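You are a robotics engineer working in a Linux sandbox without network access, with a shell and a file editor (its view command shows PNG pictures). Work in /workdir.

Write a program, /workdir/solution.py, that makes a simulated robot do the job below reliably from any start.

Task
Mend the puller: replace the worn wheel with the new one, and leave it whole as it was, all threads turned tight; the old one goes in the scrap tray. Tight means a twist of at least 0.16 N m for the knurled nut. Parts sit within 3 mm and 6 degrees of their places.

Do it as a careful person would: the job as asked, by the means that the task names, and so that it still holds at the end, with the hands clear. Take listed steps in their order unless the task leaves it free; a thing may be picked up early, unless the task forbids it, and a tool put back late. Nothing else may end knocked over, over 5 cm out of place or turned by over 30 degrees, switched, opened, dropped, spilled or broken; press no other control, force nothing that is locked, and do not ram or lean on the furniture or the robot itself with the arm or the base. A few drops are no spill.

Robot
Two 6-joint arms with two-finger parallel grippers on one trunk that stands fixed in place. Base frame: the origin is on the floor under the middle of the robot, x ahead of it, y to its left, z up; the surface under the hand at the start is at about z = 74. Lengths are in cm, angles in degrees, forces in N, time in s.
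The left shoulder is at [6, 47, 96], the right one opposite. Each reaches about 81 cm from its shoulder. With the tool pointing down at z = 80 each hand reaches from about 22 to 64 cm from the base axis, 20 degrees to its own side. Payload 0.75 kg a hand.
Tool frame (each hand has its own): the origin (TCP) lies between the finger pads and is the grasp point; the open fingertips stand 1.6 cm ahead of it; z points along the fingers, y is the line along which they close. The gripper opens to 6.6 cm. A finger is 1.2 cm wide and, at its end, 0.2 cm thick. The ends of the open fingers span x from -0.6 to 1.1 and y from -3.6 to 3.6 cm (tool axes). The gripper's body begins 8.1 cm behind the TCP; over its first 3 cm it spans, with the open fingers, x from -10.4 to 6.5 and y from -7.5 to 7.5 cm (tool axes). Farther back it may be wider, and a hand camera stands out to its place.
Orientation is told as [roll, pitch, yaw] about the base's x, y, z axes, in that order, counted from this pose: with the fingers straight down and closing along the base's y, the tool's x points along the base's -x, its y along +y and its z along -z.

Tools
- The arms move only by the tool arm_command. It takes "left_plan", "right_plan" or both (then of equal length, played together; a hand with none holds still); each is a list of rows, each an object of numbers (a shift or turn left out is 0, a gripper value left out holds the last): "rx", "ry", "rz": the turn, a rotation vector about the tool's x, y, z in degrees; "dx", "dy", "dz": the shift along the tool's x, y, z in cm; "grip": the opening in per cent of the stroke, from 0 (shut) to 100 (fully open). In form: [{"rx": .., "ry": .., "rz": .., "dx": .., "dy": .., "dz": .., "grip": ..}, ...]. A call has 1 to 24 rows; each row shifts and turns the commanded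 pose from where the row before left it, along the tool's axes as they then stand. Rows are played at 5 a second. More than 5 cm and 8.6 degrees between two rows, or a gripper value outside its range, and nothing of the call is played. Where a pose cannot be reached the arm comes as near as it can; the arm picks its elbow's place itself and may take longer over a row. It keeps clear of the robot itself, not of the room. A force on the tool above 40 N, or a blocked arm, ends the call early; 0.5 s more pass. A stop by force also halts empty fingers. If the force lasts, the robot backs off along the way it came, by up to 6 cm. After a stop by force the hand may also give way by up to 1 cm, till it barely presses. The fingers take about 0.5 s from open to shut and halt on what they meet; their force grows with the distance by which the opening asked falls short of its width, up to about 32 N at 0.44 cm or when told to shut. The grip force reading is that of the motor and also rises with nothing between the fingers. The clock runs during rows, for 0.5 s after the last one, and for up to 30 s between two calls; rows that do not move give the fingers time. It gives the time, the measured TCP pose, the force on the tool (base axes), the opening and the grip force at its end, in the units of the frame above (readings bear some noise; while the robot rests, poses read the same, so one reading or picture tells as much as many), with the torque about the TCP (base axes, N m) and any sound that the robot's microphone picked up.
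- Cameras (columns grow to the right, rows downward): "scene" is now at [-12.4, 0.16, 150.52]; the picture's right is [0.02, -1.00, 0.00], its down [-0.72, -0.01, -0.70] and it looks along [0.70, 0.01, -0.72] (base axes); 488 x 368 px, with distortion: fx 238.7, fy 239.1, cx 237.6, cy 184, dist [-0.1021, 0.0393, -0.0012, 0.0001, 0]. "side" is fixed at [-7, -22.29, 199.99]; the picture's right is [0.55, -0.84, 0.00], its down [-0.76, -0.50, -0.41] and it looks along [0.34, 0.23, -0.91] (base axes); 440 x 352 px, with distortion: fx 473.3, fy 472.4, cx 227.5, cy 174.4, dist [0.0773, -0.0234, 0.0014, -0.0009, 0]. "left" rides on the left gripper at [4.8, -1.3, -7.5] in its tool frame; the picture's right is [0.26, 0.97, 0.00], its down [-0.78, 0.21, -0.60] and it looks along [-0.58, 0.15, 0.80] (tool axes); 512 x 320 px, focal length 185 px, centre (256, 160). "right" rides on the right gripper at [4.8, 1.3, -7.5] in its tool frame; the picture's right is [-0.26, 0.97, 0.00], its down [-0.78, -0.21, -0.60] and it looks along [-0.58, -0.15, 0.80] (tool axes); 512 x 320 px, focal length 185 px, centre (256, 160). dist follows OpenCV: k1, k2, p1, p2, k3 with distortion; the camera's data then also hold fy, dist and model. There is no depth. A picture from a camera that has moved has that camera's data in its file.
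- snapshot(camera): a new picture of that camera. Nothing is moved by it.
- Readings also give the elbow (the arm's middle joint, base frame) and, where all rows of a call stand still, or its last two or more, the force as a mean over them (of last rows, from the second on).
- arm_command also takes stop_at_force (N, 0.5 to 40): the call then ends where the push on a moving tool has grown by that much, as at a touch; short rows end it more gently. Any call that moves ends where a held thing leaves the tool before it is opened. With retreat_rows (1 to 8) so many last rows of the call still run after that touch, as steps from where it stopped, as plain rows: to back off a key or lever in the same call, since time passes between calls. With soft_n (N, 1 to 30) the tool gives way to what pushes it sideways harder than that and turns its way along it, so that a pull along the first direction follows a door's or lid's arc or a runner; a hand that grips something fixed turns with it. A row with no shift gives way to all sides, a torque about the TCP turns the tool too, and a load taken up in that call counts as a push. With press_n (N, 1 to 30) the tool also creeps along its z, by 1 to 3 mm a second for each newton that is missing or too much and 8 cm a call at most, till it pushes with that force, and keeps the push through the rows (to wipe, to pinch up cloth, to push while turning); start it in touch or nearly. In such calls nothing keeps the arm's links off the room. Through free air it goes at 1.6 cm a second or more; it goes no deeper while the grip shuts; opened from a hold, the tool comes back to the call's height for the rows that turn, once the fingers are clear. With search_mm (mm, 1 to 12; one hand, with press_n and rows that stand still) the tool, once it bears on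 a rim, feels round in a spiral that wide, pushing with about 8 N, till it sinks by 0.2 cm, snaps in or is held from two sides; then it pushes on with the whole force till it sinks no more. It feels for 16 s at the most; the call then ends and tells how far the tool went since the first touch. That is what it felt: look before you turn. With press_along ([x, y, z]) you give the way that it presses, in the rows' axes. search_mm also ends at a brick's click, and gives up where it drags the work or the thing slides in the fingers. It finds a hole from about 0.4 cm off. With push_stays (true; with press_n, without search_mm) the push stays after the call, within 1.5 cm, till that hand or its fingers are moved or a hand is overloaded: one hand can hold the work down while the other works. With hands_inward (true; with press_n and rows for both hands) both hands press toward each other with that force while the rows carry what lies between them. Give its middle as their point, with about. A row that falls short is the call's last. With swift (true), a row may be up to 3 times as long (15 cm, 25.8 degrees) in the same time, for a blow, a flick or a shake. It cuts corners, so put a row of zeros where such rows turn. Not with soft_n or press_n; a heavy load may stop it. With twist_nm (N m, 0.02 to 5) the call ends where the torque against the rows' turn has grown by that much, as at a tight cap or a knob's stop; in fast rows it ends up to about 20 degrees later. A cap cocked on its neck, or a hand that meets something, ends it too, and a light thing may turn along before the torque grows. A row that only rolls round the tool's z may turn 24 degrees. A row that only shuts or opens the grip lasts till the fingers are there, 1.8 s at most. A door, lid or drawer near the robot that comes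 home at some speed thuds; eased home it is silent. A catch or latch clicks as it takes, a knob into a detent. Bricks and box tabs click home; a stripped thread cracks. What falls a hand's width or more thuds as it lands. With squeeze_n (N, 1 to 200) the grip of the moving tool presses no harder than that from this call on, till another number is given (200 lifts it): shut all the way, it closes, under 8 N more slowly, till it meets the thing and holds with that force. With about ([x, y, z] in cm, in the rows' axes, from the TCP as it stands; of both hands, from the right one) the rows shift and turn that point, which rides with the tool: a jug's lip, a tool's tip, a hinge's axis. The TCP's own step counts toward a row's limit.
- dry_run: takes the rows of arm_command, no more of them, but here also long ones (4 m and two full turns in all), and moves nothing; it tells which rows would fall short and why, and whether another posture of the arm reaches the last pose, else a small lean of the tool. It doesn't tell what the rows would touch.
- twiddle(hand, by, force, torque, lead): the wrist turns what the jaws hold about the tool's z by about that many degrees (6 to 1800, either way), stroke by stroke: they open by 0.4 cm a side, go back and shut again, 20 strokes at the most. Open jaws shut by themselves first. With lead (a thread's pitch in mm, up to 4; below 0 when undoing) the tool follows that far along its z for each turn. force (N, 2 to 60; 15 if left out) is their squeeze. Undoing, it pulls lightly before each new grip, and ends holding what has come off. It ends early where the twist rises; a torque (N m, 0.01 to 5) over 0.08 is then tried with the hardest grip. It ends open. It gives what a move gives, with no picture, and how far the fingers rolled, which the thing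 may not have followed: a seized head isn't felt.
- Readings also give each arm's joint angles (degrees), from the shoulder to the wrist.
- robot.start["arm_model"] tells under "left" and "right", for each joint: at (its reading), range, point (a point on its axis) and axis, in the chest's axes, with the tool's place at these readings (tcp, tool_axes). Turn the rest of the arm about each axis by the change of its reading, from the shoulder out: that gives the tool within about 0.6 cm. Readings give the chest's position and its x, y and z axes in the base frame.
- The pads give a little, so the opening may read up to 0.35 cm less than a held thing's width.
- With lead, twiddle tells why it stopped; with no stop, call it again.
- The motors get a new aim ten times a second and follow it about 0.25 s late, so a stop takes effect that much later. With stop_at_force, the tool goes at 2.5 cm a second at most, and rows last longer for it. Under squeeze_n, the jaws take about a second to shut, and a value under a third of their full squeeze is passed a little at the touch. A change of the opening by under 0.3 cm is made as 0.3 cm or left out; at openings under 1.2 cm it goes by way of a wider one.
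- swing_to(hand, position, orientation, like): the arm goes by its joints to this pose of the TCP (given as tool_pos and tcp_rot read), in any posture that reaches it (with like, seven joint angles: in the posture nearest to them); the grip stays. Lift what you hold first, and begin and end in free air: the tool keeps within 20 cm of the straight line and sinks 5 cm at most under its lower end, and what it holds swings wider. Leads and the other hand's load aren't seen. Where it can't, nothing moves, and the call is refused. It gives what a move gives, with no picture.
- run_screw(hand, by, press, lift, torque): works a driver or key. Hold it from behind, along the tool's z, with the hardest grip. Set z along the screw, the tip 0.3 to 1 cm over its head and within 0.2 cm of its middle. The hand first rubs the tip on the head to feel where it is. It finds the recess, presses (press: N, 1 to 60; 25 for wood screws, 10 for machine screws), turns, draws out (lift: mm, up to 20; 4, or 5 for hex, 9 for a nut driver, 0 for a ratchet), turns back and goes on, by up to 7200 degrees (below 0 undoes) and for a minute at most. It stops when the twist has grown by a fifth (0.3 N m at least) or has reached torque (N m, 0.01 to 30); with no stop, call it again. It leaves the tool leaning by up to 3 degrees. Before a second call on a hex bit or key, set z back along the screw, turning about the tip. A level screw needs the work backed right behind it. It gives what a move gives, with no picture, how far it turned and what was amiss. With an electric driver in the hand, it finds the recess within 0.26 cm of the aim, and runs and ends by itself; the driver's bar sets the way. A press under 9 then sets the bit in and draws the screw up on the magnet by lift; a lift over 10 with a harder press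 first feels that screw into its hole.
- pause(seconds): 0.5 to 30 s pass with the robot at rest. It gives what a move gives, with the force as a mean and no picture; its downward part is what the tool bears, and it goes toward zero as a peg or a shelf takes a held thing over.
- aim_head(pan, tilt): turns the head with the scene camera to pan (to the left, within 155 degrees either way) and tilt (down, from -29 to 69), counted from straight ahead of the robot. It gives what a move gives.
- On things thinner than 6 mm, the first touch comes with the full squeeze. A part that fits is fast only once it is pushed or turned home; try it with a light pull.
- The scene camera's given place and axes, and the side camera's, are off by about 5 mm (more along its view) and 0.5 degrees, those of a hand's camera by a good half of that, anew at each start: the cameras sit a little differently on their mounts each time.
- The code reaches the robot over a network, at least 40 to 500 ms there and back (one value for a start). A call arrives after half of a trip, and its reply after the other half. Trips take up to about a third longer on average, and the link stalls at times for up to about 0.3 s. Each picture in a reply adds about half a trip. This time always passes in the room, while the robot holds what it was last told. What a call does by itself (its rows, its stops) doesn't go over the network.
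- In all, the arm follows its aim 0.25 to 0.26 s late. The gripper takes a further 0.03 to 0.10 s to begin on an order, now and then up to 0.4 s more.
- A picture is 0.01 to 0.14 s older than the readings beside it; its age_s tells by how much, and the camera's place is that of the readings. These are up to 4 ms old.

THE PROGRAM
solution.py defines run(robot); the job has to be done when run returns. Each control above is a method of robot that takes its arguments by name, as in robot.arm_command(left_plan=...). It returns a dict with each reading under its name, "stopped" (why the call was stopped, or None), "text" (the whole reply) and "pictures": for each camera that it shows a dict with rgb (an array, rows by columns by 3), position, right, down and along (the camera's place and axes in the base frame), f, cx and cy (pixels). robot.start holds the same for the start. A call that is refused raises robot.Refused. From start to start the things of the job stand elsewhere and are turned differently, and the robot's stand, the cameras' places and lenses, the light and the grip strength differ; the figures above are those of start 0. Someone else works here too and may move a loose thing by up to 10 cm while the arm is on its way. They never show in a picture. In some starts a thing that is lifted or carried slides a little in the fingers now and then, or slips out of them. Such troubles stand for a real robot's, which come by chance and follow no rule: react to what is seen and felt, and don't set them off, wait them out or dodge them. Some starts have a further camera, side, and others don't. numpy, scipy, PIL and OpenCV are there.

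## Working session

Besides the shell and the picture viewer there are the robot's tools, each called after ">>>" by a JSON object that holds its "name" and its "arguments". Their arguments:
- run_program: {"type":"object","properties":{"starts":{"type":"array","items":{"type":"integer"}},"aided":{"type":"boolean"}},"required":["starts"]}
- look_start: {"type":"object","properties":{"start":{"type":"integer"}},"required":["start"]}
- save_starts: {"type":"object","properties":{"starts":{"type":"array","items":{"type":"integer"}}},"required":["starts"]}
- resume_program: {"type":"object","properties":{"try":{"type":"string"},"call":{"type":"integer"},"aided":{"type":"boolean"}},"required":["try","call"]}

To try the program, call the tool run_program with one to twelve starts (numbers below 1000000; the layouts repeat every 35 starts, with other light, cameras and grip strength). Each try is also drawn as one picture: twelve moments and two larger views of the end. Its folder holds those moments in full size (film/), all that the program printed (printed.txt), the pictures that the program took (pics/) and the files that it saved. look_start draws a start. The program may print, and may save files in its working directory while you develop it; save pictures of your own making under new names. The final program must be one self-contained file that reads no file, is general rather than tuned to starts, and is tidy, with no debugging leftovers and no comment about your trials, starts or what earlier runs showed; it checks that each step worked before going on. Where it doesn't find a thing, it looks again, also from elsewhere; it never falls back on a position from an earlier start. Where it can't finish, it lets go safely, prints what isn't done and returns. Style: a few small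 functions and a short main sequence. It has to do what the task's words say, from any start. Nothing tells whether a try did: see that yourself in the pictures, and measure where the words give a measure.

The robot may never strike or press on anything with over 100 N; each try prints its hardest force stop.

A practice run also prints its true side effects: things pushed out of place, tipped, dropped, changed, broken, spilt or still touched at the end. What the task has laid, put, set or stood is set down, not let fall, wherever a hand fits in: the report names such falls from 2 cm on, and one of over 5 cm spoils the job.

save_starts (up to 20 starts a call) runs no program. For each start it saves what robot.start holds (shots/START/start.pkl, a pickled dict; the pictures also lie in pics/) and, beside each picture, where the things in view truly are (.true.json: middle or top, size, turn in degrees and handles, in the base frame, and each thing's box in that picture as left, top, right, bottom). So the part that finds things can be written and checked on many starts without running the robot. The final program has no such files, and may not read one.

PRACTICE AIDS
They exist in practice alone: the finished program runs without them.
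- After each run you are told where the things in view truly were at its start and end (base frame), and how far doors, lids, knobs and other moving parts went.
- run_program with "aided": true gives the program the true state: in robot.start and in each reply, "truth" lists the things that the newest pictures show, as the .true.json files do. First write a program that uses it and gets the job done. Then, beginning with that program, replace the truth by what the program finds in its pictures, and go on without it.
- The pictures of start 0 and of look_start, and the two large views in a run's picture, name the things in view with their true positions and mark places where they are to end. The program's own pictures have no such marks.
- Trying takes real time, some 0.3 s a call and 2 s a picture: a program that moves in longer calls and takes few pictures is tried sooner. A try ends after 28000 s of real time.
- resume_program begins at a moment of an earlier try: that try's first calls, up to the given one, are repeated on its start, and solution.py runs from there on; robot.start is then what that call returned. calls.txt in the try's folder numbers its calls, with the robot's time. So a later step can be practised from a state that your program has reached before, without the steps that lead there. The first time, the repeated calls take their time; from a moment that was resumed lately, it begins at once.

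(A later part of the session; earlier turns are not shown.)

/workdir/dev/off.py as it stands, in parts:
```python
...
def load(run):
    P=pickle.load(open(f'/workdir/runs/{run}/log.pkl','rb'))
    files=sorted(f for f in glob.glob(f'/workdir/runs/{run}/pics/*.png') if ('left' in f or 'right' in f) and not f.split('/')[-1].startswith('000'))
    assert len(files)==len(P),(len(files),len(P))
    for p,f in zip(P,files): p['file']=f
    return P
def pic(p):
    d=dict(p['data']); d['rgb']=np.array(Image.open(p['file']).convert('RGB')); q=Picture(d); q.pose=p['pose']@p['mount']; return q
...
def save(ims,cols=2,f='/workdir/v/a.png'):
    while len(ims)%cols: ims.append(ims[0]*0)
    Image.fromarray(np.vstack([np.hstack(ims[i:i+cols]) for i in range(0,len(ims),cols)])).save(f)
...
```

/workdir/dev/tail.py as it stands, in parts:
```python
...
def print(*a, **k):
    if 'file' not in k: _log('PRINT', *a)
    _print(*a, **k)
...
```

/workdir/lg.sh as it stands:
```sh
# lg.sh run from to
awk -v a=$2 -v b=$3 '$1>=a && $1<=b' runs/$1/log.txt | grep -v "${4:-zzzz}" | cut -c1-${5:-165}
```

>>> {"name": "run_program", "arguments": {"starts": [33,45,36,37,38,39,40,41,42,43,44,46], "aided": true}}

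```text
start 33: the program ran to its end; ended at 532 s after 313 calls; force stops 0; side effects: none; picture: runs/030_start33/film.png
truly, at the start (base frame, cm): wheel middle [32.0, 11.7, 75.1], turned 151.0 degrees; wheel middle [43.5, 5.5, 83.1], turned -90.0 degrees; toothed pulley middle [43.5, 5.5, 85.2], turned -90.0 degrees; knurled nut middle [43.5, 5.5, 87.3], turned -90.0 degrees; worn wheel middle [43.5, 5.5, 78.5], turned -90.0 degrees; scrap tray top [44.5, -9.7, 74.4], turned -90.0 degrees; binding thread cone middle [33.5, -24.2, 82.4], turned -40.0 degrees; binding thread cone middle [46.0, -24.2, 82.4], turned 10.0 degrees; scrap tray middle [44.5, -9.7, 75.5], turned -90.0 degrees; binding thread cone middle [58.5, -24.2, 82.4], turned -90.0 degrees; square post middle [55.0, -34.7, 86.6], turned -90.0 degrees; puller leaflet middle [66.6, 6.4, 87.3], turned -88.0 degrees; square post middle [61.0, -34.7, 86.6], turned -90.0 degrees
truly, at the end (base frame, cm): wheel middle [43.5, 5.5, 78.5], turned 154.0 degrees; spacer sleeve middle [43.5, 5.5, 80.8], turned -169.0 degrees; wheel middle [43.5, 5.5, 83.1], turned -103.0 degrees; toothed pulley middle [43.5, 5.5, 85.2], turned -104.0 degrees; knurled nut middle [43.5, 5.5, 87.3], turned 121.0 degrees; worn wheel middle [44.6, -9.7, 75.5], turned -148.0 degrees; scrap tray top [44.6, -9.6, 74.4], turned -90.0 degrees; binding thread cone middle [33.5, -24.2, 82.4], turned -40.0 degrees; binding thread cone middle [46.0, -24.2, 82.4], turned 10.0 degrees; square post middle [55.0, -34.7, 86.6], turned -90.0 degrees; thread guide bar middle [32.0, -53.2, 75.8], turned -90.0 degrees; bar rest middle [32.0, -53.2, 74.7], turned -90.0 degrees; square post middle [61.0, -34.7, 86.6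], turned -90.0 degrees; binding thread cone middle [58.5, -24.2, 82.4], turned -90.0 degrees; thread stand foot middle [45.0, -53.2, 79.7], turned -90.0 degrees
The puller is mended and the worn wheel lies in the scrap tray.

start 45: the program ran to its end; ended at 550 s after 317 calls; force stops 0; side effects: none; picture: runs/030_start45/film.png
truly, at the start (base frame, cm): wheel middle [28.1, 17.2, 75.1], turned -82.0 degrees; wheel middle [33.9, 27.6, 83.1], turned -45.0 degrees; toothed pulley middle [33.9, 27.6, 85.2], turned -45.0 degrees; knurled nut middle [33.9, 27.6, 87.3], turned -45.0 degrees; worn wheel middle [33.9, 27.6, 78.5], turned -45.0 degrees; scrap tray top [45.4, 17.5, 74.4], turned -45.0 degrees; puller leaflet middle [54.3, 46.2, 87.3], turned -40.0 degrees; door lever middle [28.5, 79.6, 102.1], turned to -0.0 degrees (shut 0.0, open 40.0); scrap tray middle [45.4, 17.5, 75.5], turned -45.0 degrees
truly, at the end (base frame, cm): wheel middle [34.0, 27.6, 78.5], turned -180.0 degrees; spacer sleeve middle [33.9, 27.6, 80.8], turned -47.0 degrees; wheel middle [33.9, 27.6, 83.1], turned -45.0 degrees; toothed pulley middle [33.9, 27.6, 85.2], turned -46.0 degrees; knurled nut middle [33.9, 27.6, 87.4], turned 87.0 degrees; worn wheel middle [45.0, 18.7, 75.5], turned 73.0 degrees; scrap tray top [45.2, 17.9, 74.4], turned -46.0 degrees; puller leaflet middle [54.3, 46.2, 87.3], turned -40.0 degrees; scrap tray middle [45.2, 17.9, 75.5], turned -46.0 degrees
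truly, parts that move: door lever turns from 0 (shut) to 40 (open) degrees: -0 at the start, -0 to -0 on the way, -0 at the end
The puller is mended and the worn wheel lies in the scrap tray.

start 36: the program ran to its end; ended at 514 s after 320 calls; force stops 0; side effects: none; picture: runs/030_start36/film.png
truly, at the start (base frame, cm): wheel middle [39.4, 18.4, 75.1], turned -142.0 degrees; wheel middle [43.5, 5.5, 83.1], turned -90.0 degrees; toothed pulley middle [43.5, 5.5, 85.2], turned -90.0 degrees; knurled nut middle [43.5, 5.5, 87.3], turned -90.0 degrees; worn wheel middle [43.5, 5.5, 78.5], turned -90.0 degrees; scrap tray top [44.5, -9.7, 74.4], turned -90.0 degrees; binding thread cone middle [33.5, -24.2, 82.4], turned -40.0 degrees; binding thread cone middle [46.0, -24.2, 82.4], turned 10.0 degrees; scrap tray middle [44.5, -9.7, 75.5], turned -90.0 degrees; binding thread cone middle [58.5, -24.2, 82.4], turned -90.0 degrees; square post middle [55.0, -34.7, 86.6], turned -90.0 degrees; square post middle [61.0, -34.7, 86.6], turned -90.0 degrees; puller leaflet middle [71.9, 3.6, 87.3], turned -89.0 degrees
truly, at the end (base frame, cm): wheel middle [43.5, 5.5, 78.5], turned 119.0 degrees; spacer sleeve middle [43.5, 5.5, 80.8], turned -5.0 degrees; wheel middle [43.5, 5.5, 83.1], turned -90.0 degrees; toothed pulley middle [43.5, 5.5, 85.2], turned -90.0 degrees; knurled nut middle [43.5, 5.5, 87.4], turned 146.0 degrees; worn wheel middle [44.8, -9.5, 75.5], turned -123.0 degrees; scrap tray top [44.5, -9.7, 74.4], turned -90.0 degrees; binding thread cone middle [33.5, -24.2, 82.4], turned -40.0 degrees; binding thread cone middle [46.0, -24.2, 82.4], turned 10.0 degrees; square post middle [55.0, -34.7, 86.6],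 turned -90.0 degrees; thread guide bar middle [32.0, -53.2, 75.8], turned -90.0 degrees; square post middle [61.0, -34.7, 86.6], turned -90.0 degrees; bar rest middle [32.0, -53.2, 74.7], turned -90.0 degrees; binding thread cone middle [58.5, -24.2, 82.4], turned -90.0 degrees; thread stand foot middle [45.0, -53.2, 79.7], turned -90.0 degrees
truly, parts that move: door lever turns from 0 (shut) to 40 (open) degrees: -0 at the start, -0 to -0 on the way, -0 at the end
Setback: the new wheel is not where it was.
The puller is mended and the worn wheel lies in the scrap tray.

start 37: the program ran to its end; ended at 578 s after 318 calls; force stops 0; side effects: none; picture: runs/030_start37/film.png
truly, at the start (base frame, cm): wheel middle [30.4, 16.0, 75.1], turned -19.0 degrees; wheel middle [38.5, 0.5, 83.1], turned -90.0 degrees; toothed pulley middle [38.5, 0.5, 85.2], turned -90.0 degrees; knurled nut middle [38.5, 0.5, 87.3], turned -90.0 degrees; worn wheel middle [38.5, 0.5, 78.5], turned -90.0 degrees; scrap tray top [39.5, -14.7, 74.4], turned -90.0 degrees; binding thread cone middle [28.5, -29.2, 82.4], turned -40.0 degrees; binding thread cone middle [41.0, -29.2, 82.4], turned 10.0 degrees; scrap tray middle [39.5, -14.7, 75.5], turned -90.0 degrees; binding thread cone middle [53.5, -29.2, 82.4], turned -90.0 degrees; square post middle [50.0, -39.7, 86.6], turned -90.0 degrees; puller leaflet middle [61.0, -0.1, 87.3], turned -98.0 degrees; square post middle [56.0, -39.7, 86.6], turned -90.0 degrees; post holder middle [53.0, -39.7, 75.6], turned 0.0 degrees
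truly, at the end (base frame, cm): wheel middle [38.5, 0.5, 78.5], turned 7.0 degrees; spacer sleeve middle [38.5, 0.5, 80.8], turned -102.0 degrees; wheel middle [38.5, 0.5, 83.1], turned -105.0 degrees; toothed pulley middle [38.5, 0.5, 85.2], turned -88.0 degrees; knurled nut middle [38.5, 0.5, 87.4], turned 162.0 degrees; worn wheel middle [40.0, -14.1, 75.5], turned -107.0 degrees; scrap tray top [39.5, -14.7, 74.4], turned -90.0 degrees; binding thread cone middle [28.5, -29.2, 82.4], turned -40.0 degrees; binding thread cone middle [41.0, -29.2, 82.4], turned 10.0 degrees; square post middle [50.0, -39.7, 86.6], turned -90.0 degrees; square post middle [56.0, -39.7, 86.6], turned -90.0 degrees; binding thread cone middle [53.5, -29.2, 82.4], turned -90.0 degrees; thread guide bar middle [27.0, -58.2, 75.8], turned -90.0 degrees; bar rest middle [27.0, -58.2, 74.7], turned -90.0 degrees; scrap tray middle [39.5, -14.7, 75.5], turned -90.0 degrees; post holder middle [53.0, -39.7, 75.6], turned 0.0 degrees
The puller is mended and the worn wheel lies in the scrap tray.

start 38: the program ran to its end; ended at 508 s after 312 calls; force stops 0; side effects: none; picture: runs/030_start38/film.png
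truly, at the start (base frame, cm): wheel middle [37.0, 18.6, 75.1], turned 126.0 degrees; wheel middle [38.5, 0.5, 83.1], turned -90.0 degrees; toothed pulley middle [38.5, 0.5, 85.2], turned -90.0 degrees; knurled nut middle [38.5, 0.5, 87.3], turned -90.0 degrees; worn wheel middle [38.5, 0.5, 78.5], turned -90.0 degrees; scrap tray top [39.5, -14.7, 74.4], turned -90.0 degrees; binding thread cone middle [28.5, -29.2, 82.4], turned -40.0 degrees; binding thread cone middle [41.0, -29.2, 82.4], turned 10.0 degrees; scrap tray middle [39.5, -14.7, 75.5], turned -90.0 degrees; binding thread cone middle [53.5, -29.2, 82.4], turned -90.0 degrees; square post middle [50.0, -39.7, 86.6], turned -90.0 degrees; square post middle [56.0, -39.7, 86.6], turned -90.0 degrees; puller leaflet middle [61.3, 1.2, 87.3], turned -85.0 degrees; post holder middle [53.0, -39.7, 75.6], turned 0.0 degrees
truly, at the end (base frame, cm): wheel middle [38.5, 0.5, 78.5], turned -152.0 degrees; spacer sleeve middle [38.5, 0.4, 80.8], turned -78.0 degrees; wheel middle [38.5, 0.5, 83.1], turned -89.0 degrees; toothed pulley middle [38.5, 0.5, 85.2], turned -88.0 degrees; knurled nut middle [38.5, 0.5, 87.3], turned 135.0 degrees; worn wheel middle [39.6, -14.1, 75.5], turned -118.0 degrees; scrap tray top [39.5, -14.6, 74.4], turned -90.0 degrees; binding thread cone middle [28.5, -29.2, 82.4], turned -40.0 degrees; binding thread cone middle [41.0, -29.2, 82.4], turned 10.0 degrees; square post middle [50.0, -39.7, 86.6], turned -90.0 degrees; square post middle [56.0, -39.7, 86.6], turned -90.0 degrees; binding thread cone middle [53.5, -29.2, 82.4], turned -90.0 degrees; thread guide bar middle [27.0, -58.2, 75.8], turned -90.0 degrees; scrap tray middle [39.5, -14.6, 75.5], turned -90.0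 degrees; bar rest middle [27.0, -58.2, 74.7], turned -90.0 degrees; post holder middle [53.0, -39.7, 75.6], turned 0.0 degrees
The puller is mended and the worn wheel lies in the scrap tray.

start 39: the program ran to its end; ended at 672 s after 314 calls; force stops 0; side effects: none; picture: runs/030_start39/film.png
truly, at the start (base frame, cm): wheel middle [45.2, 6.8, 75.1], turned 50.0 degrees; spacer sleeve middle [43.5, -9.5, 80.8], turned -90.0 degrees; wheel middle [43.5, -9.5, 83.1], turned -90.0 degrees; toothed pulley middle [43.5, -9.5, 85.2], turned -90.0 degrees; knurled nut middle [43.5, -9.5, 87.3], turned -90.0 degrees; worn wheel middle [43.5, -9.5, 78.5], turned -90.0 degrees; scrap tray top [44.5, -24.7, 74.4], turned -90.0 degrees; binding thread cone middle [33.5, -39.2, 82.4], turned -40.0 degrees; scrap tray middle [44.5, -24.7, 75.5], turned -90.0 degrees; binding thread cone middle [46.0, -39.2, 82.4], turned 10.0 degrees; binding thread cone middle [58.5, -39.2, 82.4], turned -90.0 degrees; puller leaflet middle [69.9, -9.6, 87.3], turned -87.0 degrees
truly, at the end (base frame, cm): wheel middle [43.5, -9.5, 78.5], turned 12.0 degrees; spacer sleeve middle [43.5, -9.5, 80.8], turned -87.0 degrees; wheel middle [43.5, -9.5, 83.1], turned -84.0 degrees; toothed pulley middle [43.5, -9.4, 85.2], turned -121.0 degrees; knurled nut middle [43.5, -9.5, 87.3], turned 20.0 degrees; worn wheel middle [44.7, -24.6, 75.5], turned -118.0 degrees; scrap tray top [44.6, -24.7, 74.4], turned -90.0 degrees; binding thread cone middle [33.5, -39.2, 82.4], turned -40.0 degrees; binding thread cone middle [46.0, -39.2, 82.4], turned 10.0 degrees; square post middle [55.0, -49.7, 86.6], turned -90.0 degrees; scrap tray middle [44.6, -24.7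, 75.5], turned -90.0 degrees; binding thread cone middle [58.5, -39.2, 82.4], turned -90.0 degrees; square post middle [61.0, -49.7, 86.6], turned -90.0 degrees
Setback: the wheel slipped out of the fingers.
The puller is mended and the worn wheel lies in the scrap tray.

start 40: the program ran to its end; ended at 559 s after 331 calls; force stops 0; side effects: none; picture: runs/030_start40/film.png
truly, at the start (base frame, cm): wheel middle [42.4, -6.5, 75.1], turned 75.0 degrees; wheel middle [43.5, 5.5, 83.1], turned -90.0 degrees; toothed pulley middle [43.5, 5.5, 85.2], turned -90.0 degrees; knurled nut middle [43.5, 5.5, 87.3], turned -90.0 degrees; worn wheel middle [43.5, 5.5, 78.5], turned -90.0 degrees; scrap tray top [34.8, 20.8, 74.4], turned -173.0 degrees; scrap tray middle [34.8, 20.8, 75.5], turned -173.0 degrees; binding thread cone middle [33.5, -24.2, 82.4], turned -40.0 degrees; binding thread cone middle [46.0, -24.2, 82.4], turned 10.0 degrees; puller leaflet middle [68.8, 6.6, 87.3], turned -91.0 degrees; binding thread cone middle [58.5, -24.2, 82.4], turned -90.0 degrees; square post middle [55.0, -34.7, 86.6], turned -90.0 degrees
truly, at the end (base frame, cm): wheel middle [43.5, 5.5, 78.5], turned 125.0 degrees; spacer sleeve middle [43.5, 5.5, 80.8], turned -3.0 degrees; wheel middle [43.5, 5.5, 83.1], turned -170.0 degrees; toothed pulley middle [43.5, 5.5, 85.2], turned -120.0 degrees; knurled nut middle [43.5, 5.5, 87.4], turned 148.0 degrees; worn wheel middle [34.7, 19.9, 75.5], turned -43.0 degrees; scrap tray top [34.9, 20.6, 74.4], turned -172.0 degrees; binding thread cone middle [33.5, -24.2, 82.4], turned -40.0 degrees; binding thread cone middle [46.0, -24.2, 82.4], turned 10.0 degrees; square post middle [55.0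, -34.7, 86.6], turned -90.0 degrees; scrap tray middle [34.9, 20.6, 75.5], turned -172.0 degrees; thread guide bar middle [32.0, -53.2, 75.8], turned -90.0 degrees; bar rest middle [32.0, -53.2, 74.7], turned -90.0 degrees; square post middle [61.0, -34.7, 86.6], turned -90.0 degrees; binding thread cone middle [58.5, -24.2, 82.4], turned -90.0 degrees; thread stand foot middle [45.0, -53.2, 79.7], turned -90.0 degrees
truly, parts that move: door lever turns from 0 (shut) to 40 (open) degrees: -0 at the start, -0 to -0 on the way, -0 at the end
Setback: the tray is not where it was.
Setback: the wheel is not where it was.
The puller is mended and the worn wheel lies in the scrap tray.

start 41: the program ran to its end; ended at 573 s after 302 calls; force stops 0; side effects: none; picture: runs/030_start41/film.png
truly, at the start (base frame, cm): wheel middle [36.1, 16.1, 75.1], turned -113.0 degrees; wheel middle [48.5, 10.5, 83.1], turned -90.0 degrees; toothed pulley middle [48.5, 10.5, 85.2], turned -90.0 degrees; knurled nut middle [48.5, 10.5, 87.3], turned -90.0 degrees; worn wheel middle [48.5, 10.5, 78.5], turned -90.0 degrees; scrap tray top [49.5, -4.7, 74.4], turned -90.0 degrees; binding thread cone middle [38.5, -19.2, 82.4], turned -40.0 degrees; binding thread cone middle [51.0, -19.2, 82.4], turned 10.0 degrees; scrap tray middle [49.5, -4.7, 75.5], turned -90.0 degrees; square post middle [60.0, -29.7, 86.6], turned -90.0 degrees; binding thread cone middle [63.5, -19.2, 82.4], turned -90.0 degrees
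truly, at the end (base frame, cm): wheel middle [48.5, 10.5, 78.5], turned -79.0 degrees; wheel middle [48.5, 10.5, 83.1], turned -98.0 degrees; toothed pulley middle [48.5, 10.5, 85.2], turned -93.0 degrees; knurled nut middle [48.5, 10.5, 87.4], turned 155.0 degrees; worn wheel middle [49.7, -3.5, 75.5], turned -45.0 degrees; scrap tray top [49.4, -3.9, 74.4], turned -88.0 degrees; binding thread cone middle [38.5, -19.2, 82.4], turned -40.0 degrees; thread guide bar middle [37.0, -48.2, 75.8], turned -90.0 degrees; binding thread cone middle [51.0, -19.2, 82.4], turned 10.0 degrees; bar rest middle [37.0, -48.2, 74.7], turned -90.0 degrees; square post middle [60.0, -29.7, 86.6], turned -90.0 degrees
truly, parts that move: door lever turns from 0 (shut) to 40 (open) degrees: -0 at the start, -0 to -0 on the way, -0 at the end
The puller is mended and the worn wheel lies in the scrap tray.

start 42: the program ran to its end; ended at 554 s after 316 calls; force stops 0; side effects: none; picture: runs/030_start42/film.png
truly, at the start (base frame, cm): wheel middle [37.9, 14.4, 75.1], turned -30.0 degrees; wheel middle [38.5, 0.5, 83.1], turned -90.0 degrees; toothed pulley middle [38.5, 0.5, 85.2], turned -90.0 degrees; knurled nut middle [38.5, 0.5, 87.3], turned -90.0 degrees; worn wheel middle [38.5, 0.5, 78.5], turned -90.0 degrees; scrap tray top [39.5, -14.7, 74.4], turned -90.0 degrees; binding thread cone middle [28.5, -29.2, 82.4], turned -40.0 degrees; binding thread cone middle [41.0, -29.2, 82.4], turned 10.0 degrees; scrap tray middle [39.5, -14.7, 75.5], turned -90.0 degrees; binding thread cone middle [53.5, -29.2, 82.4], turned -90.0 degrees; square post middle [50.0, -39.7, 86.6], turned -90.0 degrees; square post middle [56.0, -39.7, 86.6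], turned -90.0 degrees; puller leaflet middle [65.6, -0.3, 87.3], turned -85.0 degrees; post holder middle [53.0, -39.7, 75.6], turned 0.0 degrees
truly, at the end (base frame, cm): wheel middle [38.5, 0.5, 78.5], turned -21.0 degrees; spacer sleeve middle [38.5, 0.5, 80.8], turned -89.0 degrees; wheel middle [38.5, 0.5, 83.1], turned -78.0 degrees; toothed pulley middle [38.5, 0.5, 85.2], turned -89.0 degrees; knurled nut middle [38.5, 0.5, 87.4], turned 141.0 degrees; worn wheel middle [39.7, -14.4, 75.5], turned -112.0 degrees; scrap tray top [39.5, -14.7, 74.4], turned -90.0 degrees; binding thread cone middle [28.5, -29.2, 82.4], turned -40.0 degrees; binding thread cone middle [41.0, -29.2, 82.4], turned 10.0 degrees; square post middle [50.0, -39.7, 86.6], turned -90.0 degrees; square post middle [56.0, -39.7, 86.6], turned -90.0 degrees; binding thread cone middle [53.5, -29.2, 82.4], turned -90.0 degrees; scrap tray middle [39.5, -14.7, 75.5], turned -90.0 degrees; thread guide bar middle [27.0, -58.2, 75.8], turned -90.0 degrees; bar rest middle [27.0, -58.2, 74.7], turned -90.0 degrees; post holder middle [53.0, -39.7, 75.6], turned 0.0 degrees
The puller is mended and the worn wheel lies in the scrap tray.

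start 43: the program ran to its end; ended at 589 s after 363 calls; force stops 0; side effects: none; picture: runs/030_start43/film.png
truly, at the start (base frame, cm): wheel middle [45.7, 12.6, 75.1], turned 56.0 degrees; spacer sleeve middle [38.5, 0.5, 80.8], turned -90.0 degrees; wheel middle [38.5, 0.5, 83.1], turned -90.0 degrees; toothed pulley middle [38.5, 0.5, 85.2], turned -90.0 degrees; knurled nut middle [38.5, 0.5, 87.3], turned -90.0 degrees; worn wheel middle [38.5, 0.5, 78.5], turned -90.0 degrees; scrap tray top [39.5, -14.7, 74.4], turned -90.0 degrees; binding thread cone middle [28.5, -29.2, 82.4], turned -40.0 degrees; binding thread cone middle [41.0, -29.2, 82.4], turned 10.0 degrees; scrap tray middle [39.5, -14.7, 75.5], turned -90.0 degrees; binding thread cone middle [53.5, -29.2, 82.4], turned -90.0 degrees; square post middle [50.0, -39.7, 86.6], turned -90.0 degrees; square post middle [56.0, -39.7, 86.6], turned -90.0 degrees; puller leaflet middle [67.5, -1.1, 87.3], turned -92.0 degrees
truly, at the end (base frame, cm): wheel middle [38.5, 0.5, 78.5], turned 60.0 degrees; spacer sleeve middle [38.5, 0.5, 80.8], turned -86.0 degrees; wheel middle [38.5, 0.5, 83.1], turned -79.0 degrees; toothed pulley middle [38.5, 0.5, 85.2], turned 172.0 degrees; knurled nut middle [38.5, 0.5, 87.4], turned 0.0 degrees; worn wheel middle [39.9, -14.7, 75.5], turned -114.0 degrees; scrap tray top [39.6, -14.6, 74.4], turned -90.0 degrees; binding thread cone middle [28.5, -29.2, 82.4], turned -40.0 degrees; binding thread cone middle [41.0, -29.2, 82.4], turned 10.0 degrees; square post middle [50.0, -39.7, 86.6], turned -90.0 degrees; square post middle [56.0, -39.7, 86.6], turned -90.0 degrees; binding thread cone middle [53.5, -29.2, 82.4],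 turned -90.0 degrees; scrap tray middle [39.6, -14.6, 75.5], turned -90.0 degrees; thread guide bar middle [27.0, -58.2, 75.8], turned -90.0 degrees; post holder middle [53.0, -39.7, 75.6], turned 0.0 degrees; bar rest middle [27.0, -58.2, 74.7], turned -90.0 degrees
truly, parts that move: door lever turns from 0 (shut) to 40 (open) degrees: -0 at the start, -0 to -0 on the way, -0 at the end
Setback: the pulley slipped out of the fingers.
Setback: the nut slipped out of the fingers.
Setback: the nut did not catch the thread.
Setback: the stack does not look as it should.
The puller is mended and the worn wheel lies in the scrap tray.

start 44: the program ran to its end; ended at 545 s after 321 calls; force stops 0; side effects: none; picture: runs/030_start44/film.png
truly, at the start (base frame, cm): wheel middle [31.9, 17.9, 75.1], turned -58.0 degrees; wheel middle [43.5, 5.5, 83.1], turned -90.0 degrees; toothed pulley middle [43.5, 5.5, 85.2], turned -90.0 degrees; knurled nut middle [43.5, 5.5, 87.3], turned -90.0 degrees; worn wheel middle [43.5, 5.5, 78.5], turned -90.0 degrees; scrap tray top [44.5, -9.7, 74.4], turned -90.0 degrees; binding thread cone middle [33.5, -24.2, 82.4], turned -40.0 degrees; binding thread cone middle [46.0, -24.2, 82.4], turned 10.0 degrees; scrap tray middle [44.5, -9.7, 75.5], turned -90.0 degrees; binding thread cone middle [58.5, -24.2, 82.4], turned -90.0 degrees; square post middle [55.0, -34.7, 86.6], turned -90.0 degrees; puller leaflet middle [69.2, 4.1, 87.3], turned -95.0 degrees; square post middle [61.0, -34.7, 86.6], turned -90.0 degrees
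truly, at the end (base frame, cm): wheel middle [43.5, 5.5, 78.5], turned 33.0 degrees; spacer sleeve middle [43.5, 5.6, 80.8], turned -81.0 degrees; wheel middle [43.5, 5.6, 83.1], turned -90.0 degrees; toothed pulley middle [43.5, 5.6, 85.2], turned -90.0 degrees; knurled nut middle [43.5, 5.5, 87.4], turned 150.0 degrees; worn wheel middle [44.8, -9.7, 75.5], turned -147.0 degrees; scrap tray top [44.7, -9.6, 74.4], turned -90.0 degrees; binding thread cone middle [33.5, -24.2, 82.4], turned -40.0 degrees; binding thread cone middle [46.0, -24.2, 82.4], turned 10.0 degrees; square post middle [55.0, -34.7, 86.6], turned -90.0 degrees; thread guide bar middle [32.0, -53.2, 75.8], turned -90.0 degrees; bar rest middle [32.0, -53.2, 74.7], turned -90.0 degrees; square post middle [61.0, -34.7, 86.6], turned -90.0 degrees; binding thread cone middle [58.5, -24.2, 82.4], turned -90.0 degrees; thread stand foot middle [45.0, -53.2, 79.7], turned -90.0 degrees
truly, parts that move: door lever turns from 0 (shut) to 40 (open) degrees: -0 at the start, -0 to -0 on the way, -0 at the end
The puller is mended and the worn wheel lies in the scrap tray.

start 46: the program ran to its end; ended at 622 s after 317 calls; force stops 0; side effects: none; picture: runs/030_start46/film.png
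truly, at the start (base frame, cm): wheel middle [32.2, 20.7, 75.1], turned -82.0 degrees; wheel middle [43.5, 5.5, 83.1], turned -90.0 degrees; toothed pulley middle [43.5, 5.5, 85.2], turned -90.0 degrees; knurled nut middle [43.5, 5.5, 87.3], turned -90.0 degrees; worn wheel middle [43.5, 5.5, 78.5], turned -90.0 degrees; scrap tray top [44.5, -9.7, 74.4], turned -90.0 degrees; binding thread cone middle [33.5, -24.2, 82.4], turned -40.0 degrees; binding thread cone middle [46.0, -24.2, 82.4], turned 10.0 degrees; scrap tray middle [44.5, -9.7, 75.5], turned -90.0 degrees; puller leaflet middle [64.5, 4.6, 87.3], turned -95.0 degrees; binding thread cone middle [58.5, -24.2, 82.4], turned -90.0 degrees
truly, at the end (base frame, cm): wheel middle [43.5, 5.5, 78.5], turned -55.0 degrees; spacer sleeve middle [43.5, 5.5, 80.8], turned -101.0 degrees; wheel middle [43.5, 5.5, 83.1], turned -90.0 degrees; toothed pulley middle [43.5, 5.5, 85.2], turned -90.0 degrees; knurled nut middle [43.5, 5.5, 87.4], turned 43.0 degrees; worn wheel middle [44.0, -9.6, 75.5], turned -147.0 degrees; scrap tray top [44.6, -9.7, 74.4], turned -90.0 degrees; binding thread cone middle [33.5, -24.2, 82.4], turned -40.0 degrees; binding thread cone middle [46.0, -24.2, 82.4], turned 10.0 degrees; square post middle [55.0, -34.7, 86.6], turned -90.0 degrees; thread guide bar middle [32.0, -53.2, 75.8], turned -90.0 degrees; bar rest middle [32.0, -53.2, 74.7], turned -90.0 degrees; square post middle [61.0, -34.7, 86.6], turned -90.0 degrees; binding thread cone middle [58.5, -24.2, 82.4], turned -90.0 degrees; thread stand foot middle [45.0, -53.2, 79.7], turned -90.0 degrees
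truly, parts that move: door lever turns from 0 (shut) to 40 (open) degrees: -0 at the start, -0 to -0 on the way, -0 at the end
The puller is mended and the worn wheel lies in the scrap tray.
```

```bash
cd /workdir; python3 sm2.py 030
```

```text
## 030_start33 t 532 F18 tw ['0.31'] 
## 030_start36 t 514 F18 tw ['0.32'] 155 pick_up: the new wheel is not where it was.
## 030_start37 t 578 F20 tw ['0.33'] 
## 030_start38 t 508 F21 tw ['0.51'] 
## 030_start39 t 672 F16 tw ['0.44'] 99 take_off: the wheel slipped out of the fingers.
## 030_start40 t 559 F15 tw ['0.33'] 135 lay_down: the tray is not where it was. | 139 TILT worn wheel [-4.1  4.7 19.6] tilt 19 yaw -124.0 | 211 pick_up: the wheel is not where it was.
## 030_start41 t 572 F15 tw ['0.31'] 
## 030_start42 t 554 F16 tw ['0.34'] 
## 030_start43 t 589 F15 tw ['0.33'] 231 pick_up: the pulley slipped out of the fingers. | 266 pick_up: the nut slipped out of the fingers. | 290 start_nut: the nut did not catch the thread. | 297 start_nut: the stack does not look as it should.
## 030_start44 t 545 F16 tw ['0.33'] 
## 030_start45 t 550 F24 tw ['0.38'] 
## 030_start46 t 622 F19 tw ['0.3'] 
```

```bash
cd /workdir; sh lg.sh 030_start40 133 147 "fit_part" 130; echo; sh lg.sh 029_start22 143 151 "fit_part\|fit9" 130; echo; sh lg.sh 030_start43 279 312 "fit_part\|match" 130
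```

```text
133  234    grip 0 5.38 32.2
133  234 == lay_down left  [34.37 20.35 74.4 ] [34.48 20.84 76.78]
134  239    l move [-8.46 15.49  7.26] miss [ 0.25 -0.28  0.54] 1.2 F [0.7 0.  2.2] w 5.38
135  239    TRUE worn wheel [-8.6 14.6  5.2] tilt 0 yaw -179.0
135  239    held est [-8.29 14.75  5.45] load [0.81 0.   2.25]
135  239    match 0.82 [34.37 19.35 74.4 ]
135  239    match 0.85 [34.48 18.32 74.4 ]
135  239 PRINT Setback: the tray is not where it was.
135  239 == recover  worn wheel
136  242    l move [-8.22 15.22 19.5 ] miss [-0.16 -0.   -0.07] 0.1 F [-0.4  0.1 -3.9] w 5.38
137  243    grip 0 5.38 31.8
138  246    l move [-4.08  4.61 22.54] miss [ 0.01  0.08 -0.28] 0.5 F [-2.4  3.6 -1.2] w 5.38
139  246    TRUE worn wheel [-4.1  4.7 19.6] tilt 19 yaw -124.0
139  246    held est [-4.26  4.83 19.81] load [ 0.72 -0.06  2.35]
139  246    fit9 share 0.93 [-0.    0.19  0.07 -0.4  -0.09  0.14  0.02 -0.    0.04]
140  246    match 0.79 [34.03 20.02 74.  ]
140  246    match 0.84 [34.23 20.15 74.  ]
140  246    plan worn wheel -> (8.79,left,30,0,[34.23 20.15 74.4 ],[33.81 19.89 76.78])
140  246 == lay_down left  [34.23 20.15 74.4 ] [33.81 19.89 76.78]
141  251    l move [-9.22 14.56  7.33] miss [ 0.23 -0.26  0.06] 0.4 F [0.1 0.3 0.5] w 5.38
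142  251    TRUE worn wheel [-8.6 14.5  4.9] tilt 2 yaw -43.0
142  251    held est [-8.44 14.6   4.96] load [ 0.7  -0.04  2.41]
142  251    match 0.76 [34.73 20.65 74.4 ]
142  251    match 0.82 [34.48 20.96 74.4 ]
143  253    l move [-9.25 14.51  4.06] miss [-0.05 -0.03  0.01] 0.3 F [ 0.  -0.2  1.4] w 5.38
144  254    l move [-9.25 14.51  2.71] miss [-0.02 -0.03  0.19] 0.2 F [-3.8  4.4  4.6] w 5.38
145  256    grip 100 6.59 0.2
146  258    l move [-12.23  12.5    8.93] miss [-0.01  0.05 -0.33] 0.3 F [ 0.3  0.5 -4.5] w 6.59
147  258    TRUE worn wheel [-8.8 14.4  0.4] tilt 0 yaw -43.0; scrap tray [-8.6 15.1  0. ] tilt 0 yaw -172.0
147  258    match 0.92 [34.61 20.33 74.  ]
147  258    plan new wheel -> (6.35,right,30,-45,[42.92  5.27 77.4 ],[42.63  4.87 79.78])

143  255    r move [  0.37 -15.2    7.33] miss [0.4  0.53 0.41] 1.1 F [0.  1.4 1.8] w 5.45
144  255    TRUE worn wheel [  1.4 -14.7   5.3] tilt 4 yaw -116.0
144  255    held est [  1.33 -14.65   5.31] load [0.74 0.   2.38]
144  255    match 0.87 [ 40.69 -15.66  74.4 ]
144  255    match 0.87 [ 41.69 -15.93  74.4 ]
144  255 PRINT Setback: the tray is not where it was.
144  255 == recover  worn wheel
145  258    r move [  0.77 -14.67  19.5 ] miss [-0.25 -0.3  -0.44] 0.5 F [ 0.7  1.1 -4.9] w 5.45
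146  259    grip 0 5.45 31.8
147  262    r move [-3.54 -5.03 22.54] miss [-0.14  0.    0.34] 0.8 F [-5.6 -7.6 -3. ] w 5.42
148  262    TRUE worn wheel [-3.6 -5.  20.2] tilt 14 yaw -58.0
148  262    held est [-3.75 -5.1  20.34] load [0.64 0.03 2.46]
149  262    match 0.84 [ 39.69 -15.66  74.  ]
149  262    match 0.84 [ 39.72 -15.6   74.  ]
149  262    plan worn wheel -> (10.71,right,30,0,[ 39.72 -15.6   74.4 ],[ 39.3  -15.34  76.78])
149  262 == lay_down right  [ 39.72 -15.6   74.4 ] [ 39.3  -15.34  76.78]
150  268    r move [  0.44 -14.87   7.4 ] miss [0.05 0.19 0.26] 0.5 F [0.8 1.1 2.1] w 5.42
151  268    TRUE worn wheel [  1.  -15.    5.3] tilt 1 yaw -146.0
151  268    held est [  0.98 -14.97   5.16] load [0.62 0.02 2.49]
151  268    match 0.87 [ 40.22 -15.6   74.4 ]
151  268    match 0.87 [ 40.11 -15.71  74.4 ]

279  429    grip 0 3.68 26.5
280  431    l move [-1.61 14.81  5.33] miss [-0.22  0.22 -0.54] 0.8 F [ 0.4 -0.3 -6. ] w 3.68
280  431 == start_nut left  [37.71  0.35 88.62]
281  434    l move [-1.4   1.98 19.84] miss [0.03 0.01 0.2 ] 0.6 F [-6.7  8.9 -3.3] w 3.68
282  434    TRUE knurled nut [-1.5  2.2 17.9] tilt 1 yaw 32.0
282  434    held est [-1.37  2.02 17.71] load [0.04 0.   2.33]
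282  434    fit9 share 0.90 [ 0.02 -0.01  0.05 -0.04 -0.17  0.04 -0.02  0.07 -0.01]
283  436    l move [ 0.02 -0.   18.88] miss [ 0.02 -0.    0.2 ] 0.1 F [-6.7 10.1 -3.8] w 3.68
284  436    TRUE knurled nut [-0.1  0.1 17. ] tilt 1 yaw 32.0
284  436    held est [ 0.02 -0.01 16.75] load [ 0.02 -0.    2.33]
284  436    fit9 share 0.89 [ 0.    0.04 -0.26 -0.01  0.07  0.02 -0.07  0.09 -0.02]
285  437    l move [ 0.05 -0.01 17.62] miss [-0.16  0.   -0.88] 1.1 F [  9.1 -11.5  -0.6] w 3.68
286  438    l move [ 0.05 -0.01 16.77] miss [-0.1   0.04 -0.02] 0.3 F [  6.8 -10.3  -1.8] w 3.68
287  440    l move [ 0.05 -0.01 15.77] miss [ 0.08 -0.01  0.45] 0.7 F [ 2.5 -4.1 -0.3] w 3.68
288  443    push 6 rose -0.20 at [ 0.23 -0.2  16.02] F [ 1.7 -2.5  6.4]
289  445    roll 142 [0.16, 0.08, -0.03] [-3.5, 4.8, 0.1] j6 -139.9 z 89.78
290  449    push -7 rose 3.32 at [-0.01  0.28 18.92] F [-0.3  1.8 -4.3]
290  449 PRINT Setback: the nut did not catch the thread.
290  449 == recover  nut
291  450    l move [-0.01  0.28 19.5 ] miss [-0.04  0.06 -0.03] 0.1 F [ 5.7 -7.9 -1.7] w 3.68
292  451    grip 0 3.68 27.0
294  458    l move [-3.46  5.09 22.54] miss [0.15 0.1  0.53] 0.9 F [ 4.2 -5.8 -1.9] w 3.68
295  458    TRUE knurled nut [-3.4  5.1 20.9] tilt 12 yaw 28.0
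295  458    held est [-3.12  4.92 20.81] load [0.17 0.01 2.27]
295  458    fit9 share 0.89 [ 0.02  0.3  -0.38  0.03  0.33  0.   -0.01  0.02  0.01]
295  458    plan nut -> (3.74,left,0,0,[37.71  0.35 86.3 ],[37.71  0.35 88.62])
295  458 == start_nut left  [37.71  0.35 88.62]
296  460    l move [-1.58  2.75 19.62] miss [-0.16 -0.04  0.6 ] 0.7 F [-6.2  7.7 -1.7] w 3.68
297  460    TRUE knurled nut [-1.8  2.8 18.2] tilt 4 yaw 28.0
297  460    held est [-1.72  2.67 17.94] load [0.11 0.03 2.27]
297  460    fit9 share 0.55 [ 0.02 -0.86 -0.52  0.11  0.61 -0.03  0.02 -0.04 -0.05]
297  460 PRINT Setback: the stack does not look as it should.
297  460 == recover  nut
298  462    l move [-1.74  2.71 20.22] miss [ 0.01 -0.01  0.01] 0.0 F [-5.   7.  -3.2] w 3.68
299  462    grip 0 3.68 26.7
300  464    l move [-3.46  5.09 22.54] miss [-0.07  0.04 -0.58] 1.0 F [ 5.3 -8.  -0.6] w 3.68
301  464    TRUE knurled nut [-3.6  5.1 19.8] tilt 11 yaw 28.0
301  464    held est [-3.32  4.87 19.7 ] load [0.1  0.03 2.28]
301  464    fit9 share 0.92 [ 0.03  0.02 -0.02 -0.17  0.09  0.05 -0.02 -0.1   0.02]
301  464    plan nut -> (4.19,left,0,0,[37.71  0.35 86.3 ],[37.71  0.35 88.62])
301  464 == start_nut left  [37.71  0.35 88.62]
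302  467    l move [-0.02  3.09 19.65] miss [0.27 0.04 0.59] 0.6 F [-6.7  7.9 -2. ] w 3.68
303  467    TRUE knurled nut [ 0.1  3.3 18.2] tilt 3 yaw -2.0
303  467    held est [ 0.26  3.09 17.96] load [0.09 0.03 2.28]
303  467    fit9 share 0.92 [ 0.2  -0.04 -0.05 -0.28 -0.01  0.24 -0.01  0.05 -0.  ]
304  468    l move [ 0.02  0.02 18.84] miss [-0.07 -0.18  0.07] 0.4 F [-7.4 10.  -3.9] w 3.68
305  468    TRUE knurled nut [ 0.   0.  16.9] tilt 3 yaw -2.0
305  468    held est [-0.07 -0.19 16.62] load [0.08 0.01 2.29]
305  468    fit9 share 0.88 [-0.05  0.14 -0.21  0.02 -0.03 -0.06 -0.05  0.07 -0.  ]
306  470    l move [ 0.01 -0.   17.63] miss [ 0.03  0.05 -0.1 ] 0.5 F [ 0.9 -2.1  0.9] w 3.68
307  471    l move [ 0.01 -0.   16.78] miss [ 0.05  0.05 -0.23] 0.7 F [ 5.7 -8.2  0.6] w 3.68
308  472    l move [ 0.01 -0.   15.78] miss [-0.07  0.   -0.  ] 0.3 F [ 7.2 -9.6 -0.5] w 3.68
309  475    push 6 rose -0.35 at [-0.04 -0.09 15.43] F [ 2.2 -2.3  5.2]
310  477    roll 112 [0.31, 0.15, 0.06] [2.1, -3.6, 6.0] j6 -139.7 z 89.53
311  481    push -7 rose 0.03 at [-0.04 -0.05 15.34] F [  1.   -1.6 -10.4]
311  481 == tighten left  0
312  482    grip 100 6.56 0.0
```

```bash
cd /workdir/dev; grep -n "TRUE knurled" ../runs/025_start27/log.txt | head -12 | cut -c1-110; grep -n "TRUE knurled" ../runs/025_start32/log.txt | tail -3 | cut -c1-110; cat > t16.py <<'EOF'
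from off import *
P=load('025_start27'); ims=[]
for p in P:
    if 66<p['n']<90:
        ims.append(cv2.resize(pic(p).rgb.astype(np.uint8),None,fx=1.25,fy=1.25,interpolation=cv2.INTER_CUBIC)); print(p['n'])
save(ims[:4])
EOF
python3 t16.py
```

```text
78: 67  137    TRUE knurled nut [-11.9   0.3   0. ] tilt 0 yaw 172.0
352:234  394    TRUE knurled nut [-2.4 -1.2 18. ] tilt 1 yaw 72.0
358:236  396    TRUE knurled nut [-0.3  0.2 16.8] tilt 1 yaw 73.0
382:253  430    TRUE knurled nut [5.6 8.6 0. ] tilt 180 yaw 22.0
466:291  490    TRUE knurled nut [-13.    3.1   5.9] tilt 177 yaw 73.0
499:311  522    TRUE knurled nut [-2.3 -1.3 17.9] tilt 180 yaw 74.0
505:313  524    TRUE knurled nut [-0.1  0.4 17. ] tilt 176 yaw 75.0
520:323  544    TRUE knurled nut [-4.9 -3.6 20.4] tilt 163 yaw 97.0
528:325  546    TRUE knurled nut [-2.7 -1.  18.3] tilt 155 yaw 83.0
534:327  548    TRUE knurled nut [ 0.1  0.2 17. ] tilt 155 yaw 83.0
556:342  579    TRUE knurled nut [  9.3 -20.    0.9] tilt 90 yaw -172.0; worn wheel [  1.2 -15.3   0.4] tilt 0
37: 26   43    TRUE knurled nut [ 0.   0.  12.5] tilt 0 yaw 133.0
117: 99  183    TRUE knurled nut [-18.   10.4   0. ] tilt 180 yaw -60.0
67
69
71
73
81
86
88
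```

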